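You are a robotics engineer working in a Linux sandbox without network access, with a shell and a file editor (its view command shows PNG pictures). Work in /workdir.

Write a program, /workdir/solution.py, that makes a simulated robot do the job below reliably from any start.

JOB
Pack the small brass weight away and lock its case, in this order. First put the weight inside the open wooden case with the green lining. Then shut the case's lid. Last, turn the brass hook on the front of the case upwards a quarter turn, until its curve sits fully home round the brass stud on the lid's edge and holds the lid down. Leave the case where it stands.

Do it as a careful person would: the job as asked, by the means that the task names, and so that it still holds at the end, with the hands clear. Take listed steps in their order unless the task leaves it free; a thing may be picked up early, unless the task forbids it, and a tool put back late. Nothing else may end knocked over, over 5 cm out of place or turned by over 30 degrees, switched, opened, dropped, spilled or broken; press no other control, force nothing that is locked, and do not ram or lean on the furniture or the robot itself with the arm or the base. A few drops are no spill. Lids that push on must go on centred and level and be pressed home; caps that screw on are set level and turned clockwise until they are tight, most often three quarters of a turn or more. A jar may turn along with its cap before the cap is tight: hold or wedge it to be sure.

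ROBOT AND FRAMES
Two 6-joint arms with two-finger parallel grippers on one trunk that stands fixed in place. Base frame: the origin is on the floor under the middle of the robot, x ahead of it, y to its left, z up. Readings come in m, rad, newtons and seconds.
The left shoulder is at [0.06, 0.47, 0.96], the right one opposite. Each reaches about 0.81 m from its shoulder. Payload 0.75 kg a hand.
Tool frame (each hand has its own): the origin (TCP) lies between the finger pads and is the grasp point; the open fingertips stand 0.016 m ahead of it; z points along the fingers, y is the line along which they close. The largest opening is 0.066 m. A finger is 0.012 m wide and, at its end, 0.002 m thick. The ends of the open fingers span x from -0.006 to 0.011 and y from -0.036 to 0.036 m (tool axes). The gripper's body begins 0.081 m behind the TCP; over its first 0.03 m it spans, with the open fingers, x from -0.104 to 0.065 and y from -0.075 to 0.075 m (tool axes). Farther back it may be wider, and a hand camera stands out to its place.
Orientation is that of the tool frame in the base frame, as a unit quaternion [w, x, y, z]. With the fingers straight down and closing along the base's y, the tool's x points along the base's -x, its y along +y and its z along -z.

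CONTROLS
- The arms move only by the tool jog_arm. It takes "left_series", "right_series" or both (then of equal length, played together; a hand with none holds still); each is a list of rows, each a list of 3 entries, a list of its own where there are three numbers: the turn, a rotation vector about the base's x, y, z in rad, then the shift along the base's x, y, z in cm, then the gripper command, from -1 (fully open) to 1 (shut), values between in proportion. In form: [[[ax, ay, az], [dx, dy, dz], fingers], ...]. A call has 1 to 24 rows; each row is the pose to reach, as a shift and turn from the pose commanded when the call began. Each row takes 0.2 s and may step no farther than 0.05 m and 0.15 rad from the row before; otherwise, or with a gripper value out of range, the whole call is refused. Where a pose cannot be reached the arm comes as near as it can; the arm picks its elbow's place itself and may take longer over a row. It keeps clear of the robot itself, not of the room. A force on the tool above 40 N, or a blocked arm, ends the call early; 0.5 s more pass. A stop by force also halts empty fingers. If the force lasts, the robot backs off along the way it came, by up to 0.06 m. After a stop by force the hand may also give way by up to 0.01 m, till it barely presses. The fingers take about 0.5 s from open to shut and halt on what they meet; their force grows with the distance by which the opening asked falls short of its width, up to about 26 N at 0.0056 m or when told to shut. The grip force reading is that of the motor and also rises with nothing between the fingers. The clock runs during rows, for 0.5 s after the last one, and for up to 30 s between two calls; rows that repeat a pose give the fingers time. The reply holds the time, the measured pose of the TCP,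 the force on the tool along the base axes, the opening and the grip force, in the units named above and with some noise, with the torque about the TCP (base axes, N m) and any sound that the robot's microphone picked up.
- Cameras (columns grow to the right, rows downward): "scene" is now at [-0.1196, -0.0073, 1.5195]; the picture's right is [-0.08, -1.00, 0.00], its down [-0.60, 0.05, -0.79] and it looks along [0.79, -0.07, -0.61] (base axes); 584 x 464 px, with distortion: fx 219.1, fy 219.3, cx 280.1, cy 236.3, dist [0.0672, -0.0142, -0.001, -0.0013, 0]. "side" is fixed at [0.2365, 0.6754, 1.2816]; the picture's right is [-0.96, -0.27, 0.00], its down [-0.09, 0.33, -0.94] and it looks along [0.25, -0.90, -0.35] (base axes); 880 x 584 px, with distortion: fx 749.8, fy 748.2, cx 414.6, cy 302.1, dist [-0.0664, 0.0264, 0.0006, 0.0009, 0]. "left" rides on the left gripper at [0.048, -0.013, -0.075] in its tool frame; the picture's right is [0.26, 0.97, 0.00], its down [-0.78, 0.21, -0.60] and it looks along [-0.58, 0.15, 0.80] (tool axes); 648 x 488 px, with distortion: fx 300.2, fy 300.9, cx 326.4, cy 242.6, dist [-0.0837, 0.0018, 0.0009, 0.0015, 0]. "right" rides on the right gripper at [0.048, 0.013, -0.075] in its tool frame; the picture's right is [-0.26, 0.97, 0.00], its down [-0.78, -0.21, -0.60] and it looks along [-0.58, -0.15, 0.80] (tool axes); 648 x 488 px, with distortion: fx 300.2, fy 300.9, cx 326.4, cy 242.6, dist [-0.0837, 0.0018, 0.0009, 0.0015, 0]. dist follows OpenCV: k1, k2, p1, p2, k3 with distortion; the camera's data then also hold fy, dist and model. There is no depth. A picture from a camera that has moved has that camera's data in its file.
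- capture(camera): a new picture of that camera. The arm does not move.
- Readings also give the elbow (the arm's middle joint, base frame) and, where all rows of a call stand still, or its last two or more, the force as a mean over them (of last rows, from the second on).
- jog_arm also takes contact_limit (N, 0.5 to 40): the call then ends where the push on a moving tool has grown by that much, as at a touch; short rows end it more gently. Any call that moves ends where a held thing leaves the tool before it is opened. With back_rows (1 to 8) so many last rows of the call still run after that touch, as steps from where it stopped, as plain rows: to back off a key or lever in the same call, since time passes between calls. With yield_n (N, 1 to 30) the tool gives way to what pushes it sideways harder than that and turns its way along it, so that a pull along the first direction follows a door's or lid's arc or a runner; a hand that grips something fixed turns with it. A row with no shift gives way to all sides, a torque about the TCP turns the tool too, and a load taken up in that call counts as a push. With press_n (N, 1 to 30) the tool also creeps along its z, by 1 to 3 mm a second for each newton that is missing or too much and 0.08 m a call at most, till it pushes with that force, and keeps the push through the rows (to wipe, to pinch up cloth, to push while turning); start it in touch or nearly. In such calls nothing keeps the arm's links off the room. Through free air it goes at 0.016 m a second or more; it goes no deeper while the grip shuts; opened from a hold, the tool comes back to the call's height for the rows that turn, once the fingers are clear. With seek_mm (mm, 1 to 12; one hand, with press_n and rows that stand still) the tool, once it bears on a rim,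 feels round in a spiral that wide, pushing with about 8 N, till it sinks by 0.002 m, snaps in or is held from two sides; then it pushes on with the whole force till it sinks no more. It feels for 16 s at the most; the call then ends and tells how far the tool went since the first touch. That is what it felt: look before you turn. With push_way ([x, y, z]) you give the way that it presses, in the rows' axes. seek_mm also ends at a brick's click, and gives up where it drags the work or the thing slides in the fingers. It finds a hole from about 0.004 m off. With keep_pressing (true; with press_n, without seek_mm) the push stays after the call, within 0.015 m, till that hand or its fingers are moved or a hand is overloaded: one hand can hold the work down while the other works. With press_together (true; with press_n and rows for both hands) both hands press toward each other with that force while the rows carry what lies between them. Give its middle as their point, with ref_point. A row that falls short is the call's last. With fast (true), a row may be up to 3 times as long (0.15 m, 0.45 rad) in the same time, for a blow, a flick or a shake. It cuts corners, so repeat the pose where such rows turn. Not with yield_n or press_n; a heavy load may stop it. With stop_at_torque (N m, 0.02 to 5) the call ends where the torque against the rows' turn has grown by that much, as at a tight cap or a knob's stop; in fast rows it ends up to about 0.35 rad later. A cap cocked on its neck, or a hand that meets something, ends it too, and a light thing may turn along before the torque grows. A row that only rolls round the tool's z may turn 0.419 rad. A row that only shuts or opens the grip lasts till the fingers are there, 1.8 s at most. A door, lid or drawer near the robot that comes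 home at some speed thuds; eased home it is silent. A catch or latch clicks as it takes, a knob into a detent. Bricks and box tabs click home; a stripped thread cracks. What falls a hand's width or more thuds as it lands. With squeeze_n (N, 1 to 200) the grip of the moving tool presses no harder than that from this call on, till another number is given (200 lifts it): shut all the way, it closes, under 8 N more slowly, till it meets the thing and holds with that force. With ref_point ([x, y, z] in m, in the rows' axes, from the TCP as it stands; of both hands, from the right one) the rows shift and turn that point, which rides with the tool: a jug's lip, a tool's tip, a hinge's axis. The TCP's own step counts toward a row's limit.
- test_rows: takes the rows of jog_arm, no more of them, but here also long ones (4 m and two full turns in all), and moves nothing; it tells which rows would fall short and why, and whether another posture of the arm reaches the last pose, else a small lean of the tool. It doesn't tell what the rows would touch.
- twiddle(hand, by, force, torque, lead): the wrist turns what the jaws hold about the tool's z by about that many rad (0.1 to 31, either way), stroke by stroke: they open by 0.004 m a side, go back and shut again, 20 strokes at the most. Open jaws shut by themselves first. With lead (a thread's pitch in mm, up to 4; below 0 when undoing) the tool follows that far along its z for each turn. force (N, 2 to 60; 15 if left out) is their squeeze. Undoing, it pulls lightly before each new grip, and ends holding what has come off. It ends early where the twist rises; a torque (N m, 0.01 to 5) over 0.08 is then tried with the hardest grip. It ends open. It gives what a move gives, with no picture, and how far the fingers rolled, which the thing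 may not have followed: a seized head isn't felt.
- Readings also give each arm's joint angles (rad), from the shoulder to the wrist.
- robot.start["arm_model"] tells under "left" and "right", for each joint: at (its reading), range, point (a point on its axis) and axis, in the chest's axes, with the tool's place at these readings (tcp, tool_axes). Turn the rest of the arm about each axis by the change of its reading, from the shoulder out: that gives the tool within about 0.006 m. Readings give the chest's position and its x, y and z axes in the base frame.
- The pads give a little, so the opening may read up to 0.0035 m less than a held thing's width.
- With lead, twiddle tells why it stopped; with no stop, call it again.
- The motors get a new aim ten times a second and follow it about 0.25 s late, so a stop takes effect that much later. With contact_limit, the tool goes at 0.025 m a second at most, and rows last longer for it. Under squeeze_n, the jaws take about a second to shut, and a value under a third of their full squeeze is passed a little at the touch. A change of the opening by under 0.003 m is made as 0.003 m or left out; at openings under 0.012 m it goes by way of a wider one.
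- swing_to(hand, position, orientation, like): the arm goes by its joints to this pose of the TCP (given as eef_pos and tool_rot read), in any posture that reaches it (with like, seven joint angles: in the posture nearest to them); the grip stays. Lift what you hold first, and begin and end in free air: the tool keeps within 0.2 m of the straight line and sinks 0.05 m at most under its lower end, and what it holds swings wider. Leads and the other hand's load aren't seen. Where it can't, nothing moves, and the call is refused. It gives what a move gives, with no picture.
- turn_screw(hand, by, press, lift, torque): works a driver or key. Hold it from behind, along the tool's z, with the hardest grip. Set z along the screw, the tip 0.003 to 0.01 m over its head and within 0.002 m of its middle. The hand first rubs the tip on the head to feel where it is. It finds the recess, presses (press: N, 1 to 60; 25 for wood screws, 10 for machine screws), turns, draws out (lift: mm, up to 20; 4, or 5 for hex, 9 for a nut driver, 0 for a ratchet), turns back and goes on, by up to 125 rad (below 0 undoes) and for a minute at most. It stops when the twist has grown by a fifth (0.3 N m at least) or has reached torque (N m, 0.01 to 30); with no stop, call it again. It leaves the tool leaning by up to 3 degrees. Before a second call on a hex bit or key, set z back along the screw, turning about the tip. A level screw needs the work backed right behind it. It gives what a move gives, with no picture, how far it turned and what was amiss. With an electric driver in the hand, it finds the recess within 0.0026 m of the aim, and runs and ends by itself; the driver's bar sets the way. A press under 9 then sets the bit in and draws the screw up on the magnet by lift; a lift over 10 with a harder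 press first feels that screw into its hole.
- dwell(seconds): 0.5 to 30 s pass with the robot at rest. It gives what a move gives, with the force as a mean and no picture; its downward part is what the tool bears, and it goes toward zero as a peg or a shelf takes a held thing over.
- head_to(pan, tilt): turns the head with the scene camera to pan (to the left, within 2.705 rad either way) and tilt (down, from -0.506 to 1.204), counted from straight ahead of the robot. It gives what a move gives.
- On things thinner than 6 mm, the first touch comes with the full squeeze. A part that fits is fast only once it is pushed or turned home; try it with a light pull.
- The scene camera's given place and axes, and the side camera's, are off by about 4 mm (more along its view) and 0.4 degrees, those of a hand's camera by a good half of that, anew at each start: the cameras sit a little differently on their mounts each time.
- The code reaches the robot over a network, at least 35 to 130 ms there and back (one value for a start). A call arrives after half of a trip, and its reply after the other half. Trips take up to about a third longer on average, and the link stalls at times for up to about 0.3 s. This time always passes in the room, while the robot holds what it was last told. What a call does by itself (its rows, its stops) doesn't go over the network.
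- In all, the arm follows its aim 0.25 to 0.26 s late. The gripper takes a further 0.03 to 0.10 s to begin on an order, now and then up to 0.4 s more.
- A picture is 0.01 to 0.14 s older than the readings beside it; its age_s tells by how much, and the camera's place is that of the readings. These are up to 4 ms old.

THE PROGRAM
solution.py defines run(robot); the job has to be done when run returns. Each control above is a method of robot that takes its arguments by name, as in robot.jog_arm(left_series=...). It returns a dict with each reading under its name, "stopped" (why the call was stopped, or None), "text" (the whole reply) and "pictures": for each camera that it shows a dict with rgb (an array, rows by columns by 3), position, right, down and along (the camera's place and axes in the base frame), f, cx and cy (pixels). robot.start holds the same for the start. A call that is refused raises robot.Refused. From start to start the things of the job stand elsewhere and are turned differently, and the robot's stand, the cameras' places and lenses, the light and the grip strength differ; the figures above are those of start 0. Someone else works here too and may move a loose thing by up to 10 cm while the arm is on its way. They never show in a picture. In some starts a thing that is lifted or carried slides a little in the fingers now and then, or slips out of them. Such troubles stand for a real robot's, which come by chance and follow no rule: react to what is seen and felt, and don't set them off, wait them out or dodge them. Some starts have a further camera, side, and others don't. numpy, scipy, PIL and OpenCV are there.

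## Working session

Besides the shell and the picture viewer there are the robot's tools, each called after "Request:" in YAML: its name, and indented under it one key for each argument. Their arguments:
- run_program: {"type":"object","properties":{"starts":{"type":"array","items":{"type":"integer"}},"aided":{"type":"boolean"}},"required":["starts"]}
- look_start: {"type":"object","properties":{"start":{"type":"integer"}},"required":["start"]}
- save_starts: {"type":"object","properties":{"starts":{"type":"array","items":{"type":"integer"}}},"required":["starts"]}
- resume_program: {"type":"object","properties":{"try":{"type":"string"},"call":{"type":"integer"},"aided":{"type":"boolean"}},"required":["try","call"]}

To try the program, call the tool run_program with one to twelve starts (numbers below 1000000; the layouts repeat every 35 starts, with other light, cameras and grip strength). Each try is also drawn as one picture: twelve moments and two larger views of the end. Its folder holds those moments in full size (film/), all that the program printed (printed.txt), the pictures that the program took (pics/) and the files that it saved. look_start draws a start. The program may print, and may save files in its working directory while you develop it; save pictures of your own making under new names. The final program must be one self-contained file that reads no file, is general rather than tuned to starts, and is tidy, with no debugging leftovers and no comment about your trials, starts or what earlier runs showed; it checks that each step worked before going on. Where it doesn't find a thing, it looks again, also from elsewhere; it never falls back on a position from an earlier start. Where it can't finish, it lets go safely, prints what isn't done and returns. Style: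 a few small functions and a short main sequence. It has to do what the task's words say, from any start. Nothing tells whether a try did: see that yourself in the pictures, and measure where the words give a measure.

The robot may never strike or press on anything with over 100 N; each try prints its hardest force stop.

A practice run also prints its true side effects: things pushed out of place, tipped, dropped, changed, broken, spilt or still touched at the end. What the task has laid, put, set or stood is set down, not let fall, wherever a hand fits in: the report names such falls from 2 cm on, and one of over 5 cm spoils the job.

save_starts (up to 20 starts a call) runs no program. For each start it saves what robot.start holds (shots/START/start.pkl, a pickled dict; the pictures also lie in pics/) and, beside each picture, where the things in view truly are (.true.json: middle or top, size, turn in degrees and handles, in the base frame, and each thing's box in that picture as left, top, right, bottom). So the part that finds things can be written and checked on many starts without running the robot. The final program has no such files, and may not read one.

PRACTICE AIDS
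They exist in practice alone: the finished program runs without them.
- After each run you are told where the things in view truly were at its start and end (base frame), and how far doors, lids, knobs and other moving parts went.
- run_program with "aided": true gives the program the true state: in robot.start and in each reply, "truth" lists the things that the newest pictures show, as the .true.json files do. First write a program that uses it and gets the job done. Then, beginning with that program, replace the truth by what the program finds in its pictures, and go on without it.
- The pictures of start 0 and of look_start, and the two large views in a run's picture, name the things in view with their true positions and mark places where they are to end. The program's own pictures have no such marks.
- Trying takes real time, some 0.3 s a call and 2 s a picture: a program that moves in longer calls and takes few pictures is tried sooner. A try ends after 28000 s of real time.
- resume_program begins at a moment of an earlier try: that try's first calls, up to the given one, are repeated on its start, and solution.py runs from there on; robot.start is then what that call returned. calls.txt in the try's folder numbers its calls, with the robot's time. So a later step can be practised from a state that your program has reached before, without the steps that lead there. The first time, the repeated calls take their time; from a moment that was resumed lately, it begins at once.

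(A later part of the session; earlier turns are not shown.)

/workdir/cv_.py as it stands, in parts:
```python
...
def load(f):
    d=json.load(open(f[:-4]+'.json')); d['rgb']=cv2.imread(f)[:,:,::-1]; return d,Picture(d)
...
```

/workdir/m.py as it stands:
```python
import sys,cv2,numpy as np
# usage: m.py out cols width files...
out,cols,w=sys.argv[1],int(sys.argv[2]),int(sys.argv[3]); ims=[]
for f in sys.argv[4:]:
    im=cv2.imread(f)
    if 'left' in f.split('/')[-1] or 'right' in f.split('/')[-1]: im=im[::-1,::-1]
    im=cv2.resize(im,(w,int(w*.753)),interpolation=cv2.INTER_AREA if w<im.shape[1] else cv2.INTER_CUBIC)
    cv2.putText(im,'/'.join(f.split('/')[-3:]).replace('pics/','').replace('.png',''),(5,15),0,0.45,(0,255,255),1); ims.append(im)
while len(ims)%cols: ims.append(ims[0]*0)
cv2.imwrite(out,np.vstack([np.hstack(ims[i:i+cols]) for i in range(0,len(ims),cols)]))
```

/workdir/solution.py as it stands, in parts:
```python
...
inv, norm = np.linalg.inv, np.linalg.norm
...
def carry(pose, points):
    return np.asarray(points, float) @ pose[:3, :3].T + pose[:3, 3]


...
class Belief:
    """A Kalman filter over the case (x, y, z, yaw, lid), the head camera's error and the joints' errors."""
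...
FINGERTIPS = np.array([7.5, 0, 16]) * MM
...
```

```bash
cd /workdir && cp good_034.py solution.py && md5sum solution.py && R=$(ls -d runs/*_start438 | tail -1) && cat $R/dbg.txt | cut -c1-150 && OMP_NUM_THREADS=1 python3 - "$R" <<'E'
from exp import *
import sys
st,log,notes=pickle.load(open(sys.argv[1]+'/log.pkl','rb'))
S={n[1]:n for n in notes if n[0]=='send'}
for i,(name,k,r) in enumerate(log,1):
    if r.get('stopped'):
        n=S.get(i); print(i,name,r['time'],r['stopped'])
        for j in range(i-3,i+3):
            if j in S:
                n=S[j]; B=Belief(n[6][:3]); B.state=n[6]
                print('  ',j,n[2],'tips in case axes',carry(inv(B.case)@n[7],FINGERTIPS)*1e3,'elbow',round(n[5][2],2),'F',log[j-1][2][n[2]+'_wrist_force'])
E
```

```text
e3def5741b29b7a65353562a00119452  solution.py
cost 2.61
plan left 32 [  4. -25.] [ 5.4 40.6]
weight [455.5 148.8 855.5] [0. 0. 1.] [0.81, 0.94]
weight [455.4 148.7 855.6] [0. 0. 1.] [0.79, 0.95]
placed [ 5.9 41.7 14.5] [0.81, 0.97]
cost 0.86
lid right [ 0.4  0.8 -0.4] [ 0.5  0.3 -0.8]
cost 2.34
hook right 0 [  3.8   6.8 -66.8  48.2   0. ]
press [ 6.3 -5.3 26.4] [10.9 -3.6 60.9]
angle -2 0.65 1.0
sweep (27, -6)  [-0.2 28.8 -8.7] [-2.1 -6.9 -6.2]
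sweep (27, 4)  [-0.1 28.6  3. ] [ -5.9 -12.2  -3.6]
sweep (24, 12)  [-0.5 25.5 10.7] [ -4.8 -12.4  -4.9]
sweep (18, 17)  [-0.7 16.  20.1] [ -7.  -13.8  -2.7]
sweep (11, 18)  [-1.3 11.7 21.7] [-11.5  -6.7   1.8]
sweep (6, 18)  [-2.8  7.9 20.9] [-10.6  -7.9   6.4]
sweep (6, 18)  [-3.   6.5 20.8] [-2.9  1.4  6.7]
angle 90 0.63 1.3
angle 89 0.64 1.1
Done.
31 jog_arm 106.2 stopped in row 2 (left hand): the force on the tool passed its limit at 40 N (the readings are from after the stop); the commanded pose is now the measured one
   28 left tips in case axes [-54.  217.   57.3] elbow 1.64 F [-1.5, 3.1, -10.4]
   29 left tips in case axes [ 5.9 39.8 53.5] elbow 0.68 F [-21.3, 29.4, -3.9]
   31 left tips in case axes [ 4.7 40.3 42.2] elbow 0.71 F [-4.0, 5.3, -2.1]
   32 left tips in case axes [ 5.2 41.  47.8] elbow 0.73 F [-6.4, 8.9, -1.9]
   33 left tips in case axes [ 5.3 40.8 47.7] elbow 0.73 F [12.3, -13.3, -3.5]
32 jog_arm 107.4 stopped in row 2 (left hand): the force on the tool passed its limit at 40 N (the readings are from after the stop); the commanded pose is now the measured one
   29 left tips in case axes [ 5.9 39.8 53.5] elbow 0.68 F [-21.3, 29.4, -3.9]
   31 left tips in case axes [ 4.7 40.3 42.2] elbow 0.71 F [-4.0, 5.3, -2.1]
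   32 left tips in case axes [ 5.2 41.  47.8] elbow 0.73 F [-6.4, 8.9, -1.9]
   33 left tips in case axes [ 5.3 40.8 47.7] elbow 0.73 F [12.3, -13.3, -3.5]
   34 left tips in case axes [ 4.3 40.5 57. ] elbow 0.7 F [-10.1, 13.8, -7.7]
41 jog_arm 136.3 stopped in row 4 (left hand): the force on the tool passed its limit at 40 N (the readings are from after the stop); the commanded pose is now the measured one
   38 left tips in case axes [ 6.5 41.8 12.7] elbow 0.88 F [3.0, -3.9, 0.4]
   39 left tips in case axes [ 6.  39.9 61.3] elbow 0.71 F [-9.0, 12.0, -7.0]
   41 left tips in case axes [ 2.8 41.8 71.9] elbow 0.74 F [-21.6, 27.6, -6.6]
   42 left tips in case axes [-99.9 144.3  97.3] elbow 1.62 F [13.5, -16.4, 0.6]
   43 left tips in case axes [-274.8  349.5  245.9] elbow 1.75 F [8.3, -9.5, 5.9]
```

```bash
cd /workdir && md5sum solution.py good_034.py runs/036_start454/solution.py && grep -n "^import\|^from\|open(\|truth\|print(" solution.py && for r in runs/03[456]_start*; do tail -1 $r/printed.txt; done | sort | uniq -c && python3 m.py v/a.png 3 520 $(for s in 439 451 454; do ls runs/03[56]_start$s/pics/*.png | tail -1; done)
```

```text
e3def5741b29b7a65353562a00119452  solution.py
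e3def5741b29b7a65353562a00119452  good_034.py
e3def5741b29b7a65353562a00119452  runs/036_start454/solution.py
2:import itertools
4:import cv2
5:import numpy as np
6:from scipy.ndimage import gaussian_filter1d, map_coordinates, maximum_filter
7:from scipy.optimize import differential_evolution
8:from scipy.spatial import ConvexHull
9:from scipy.spatial.transform import Rotation
1133:            print(f"{step.__name__}: {trouble}")
1145:    print("Not done: " + ", ".join(step.__name__ for step in to_do) if to_do else "Done.")
     35 Done.
```

View /workdir/v/a.png

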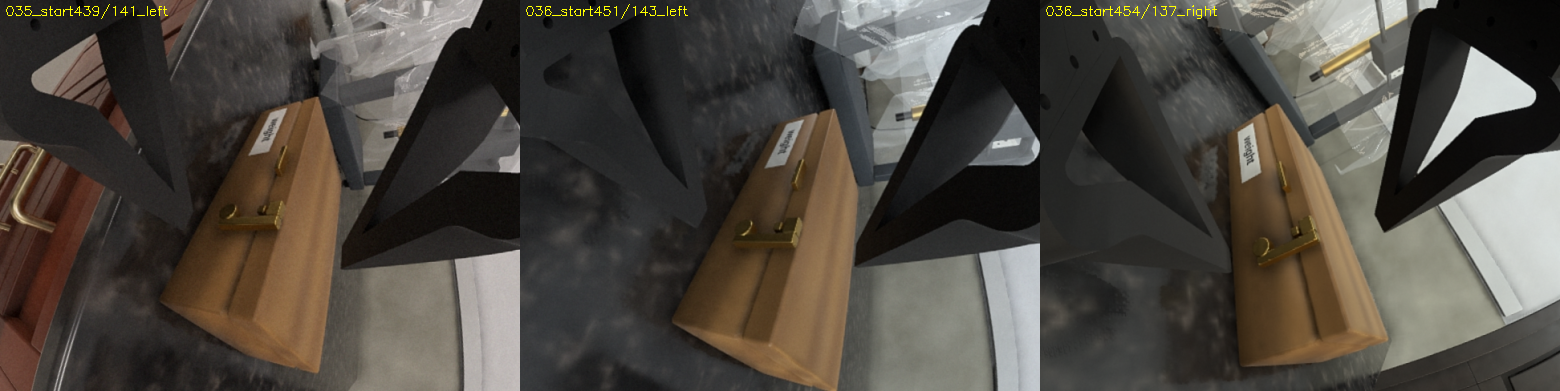

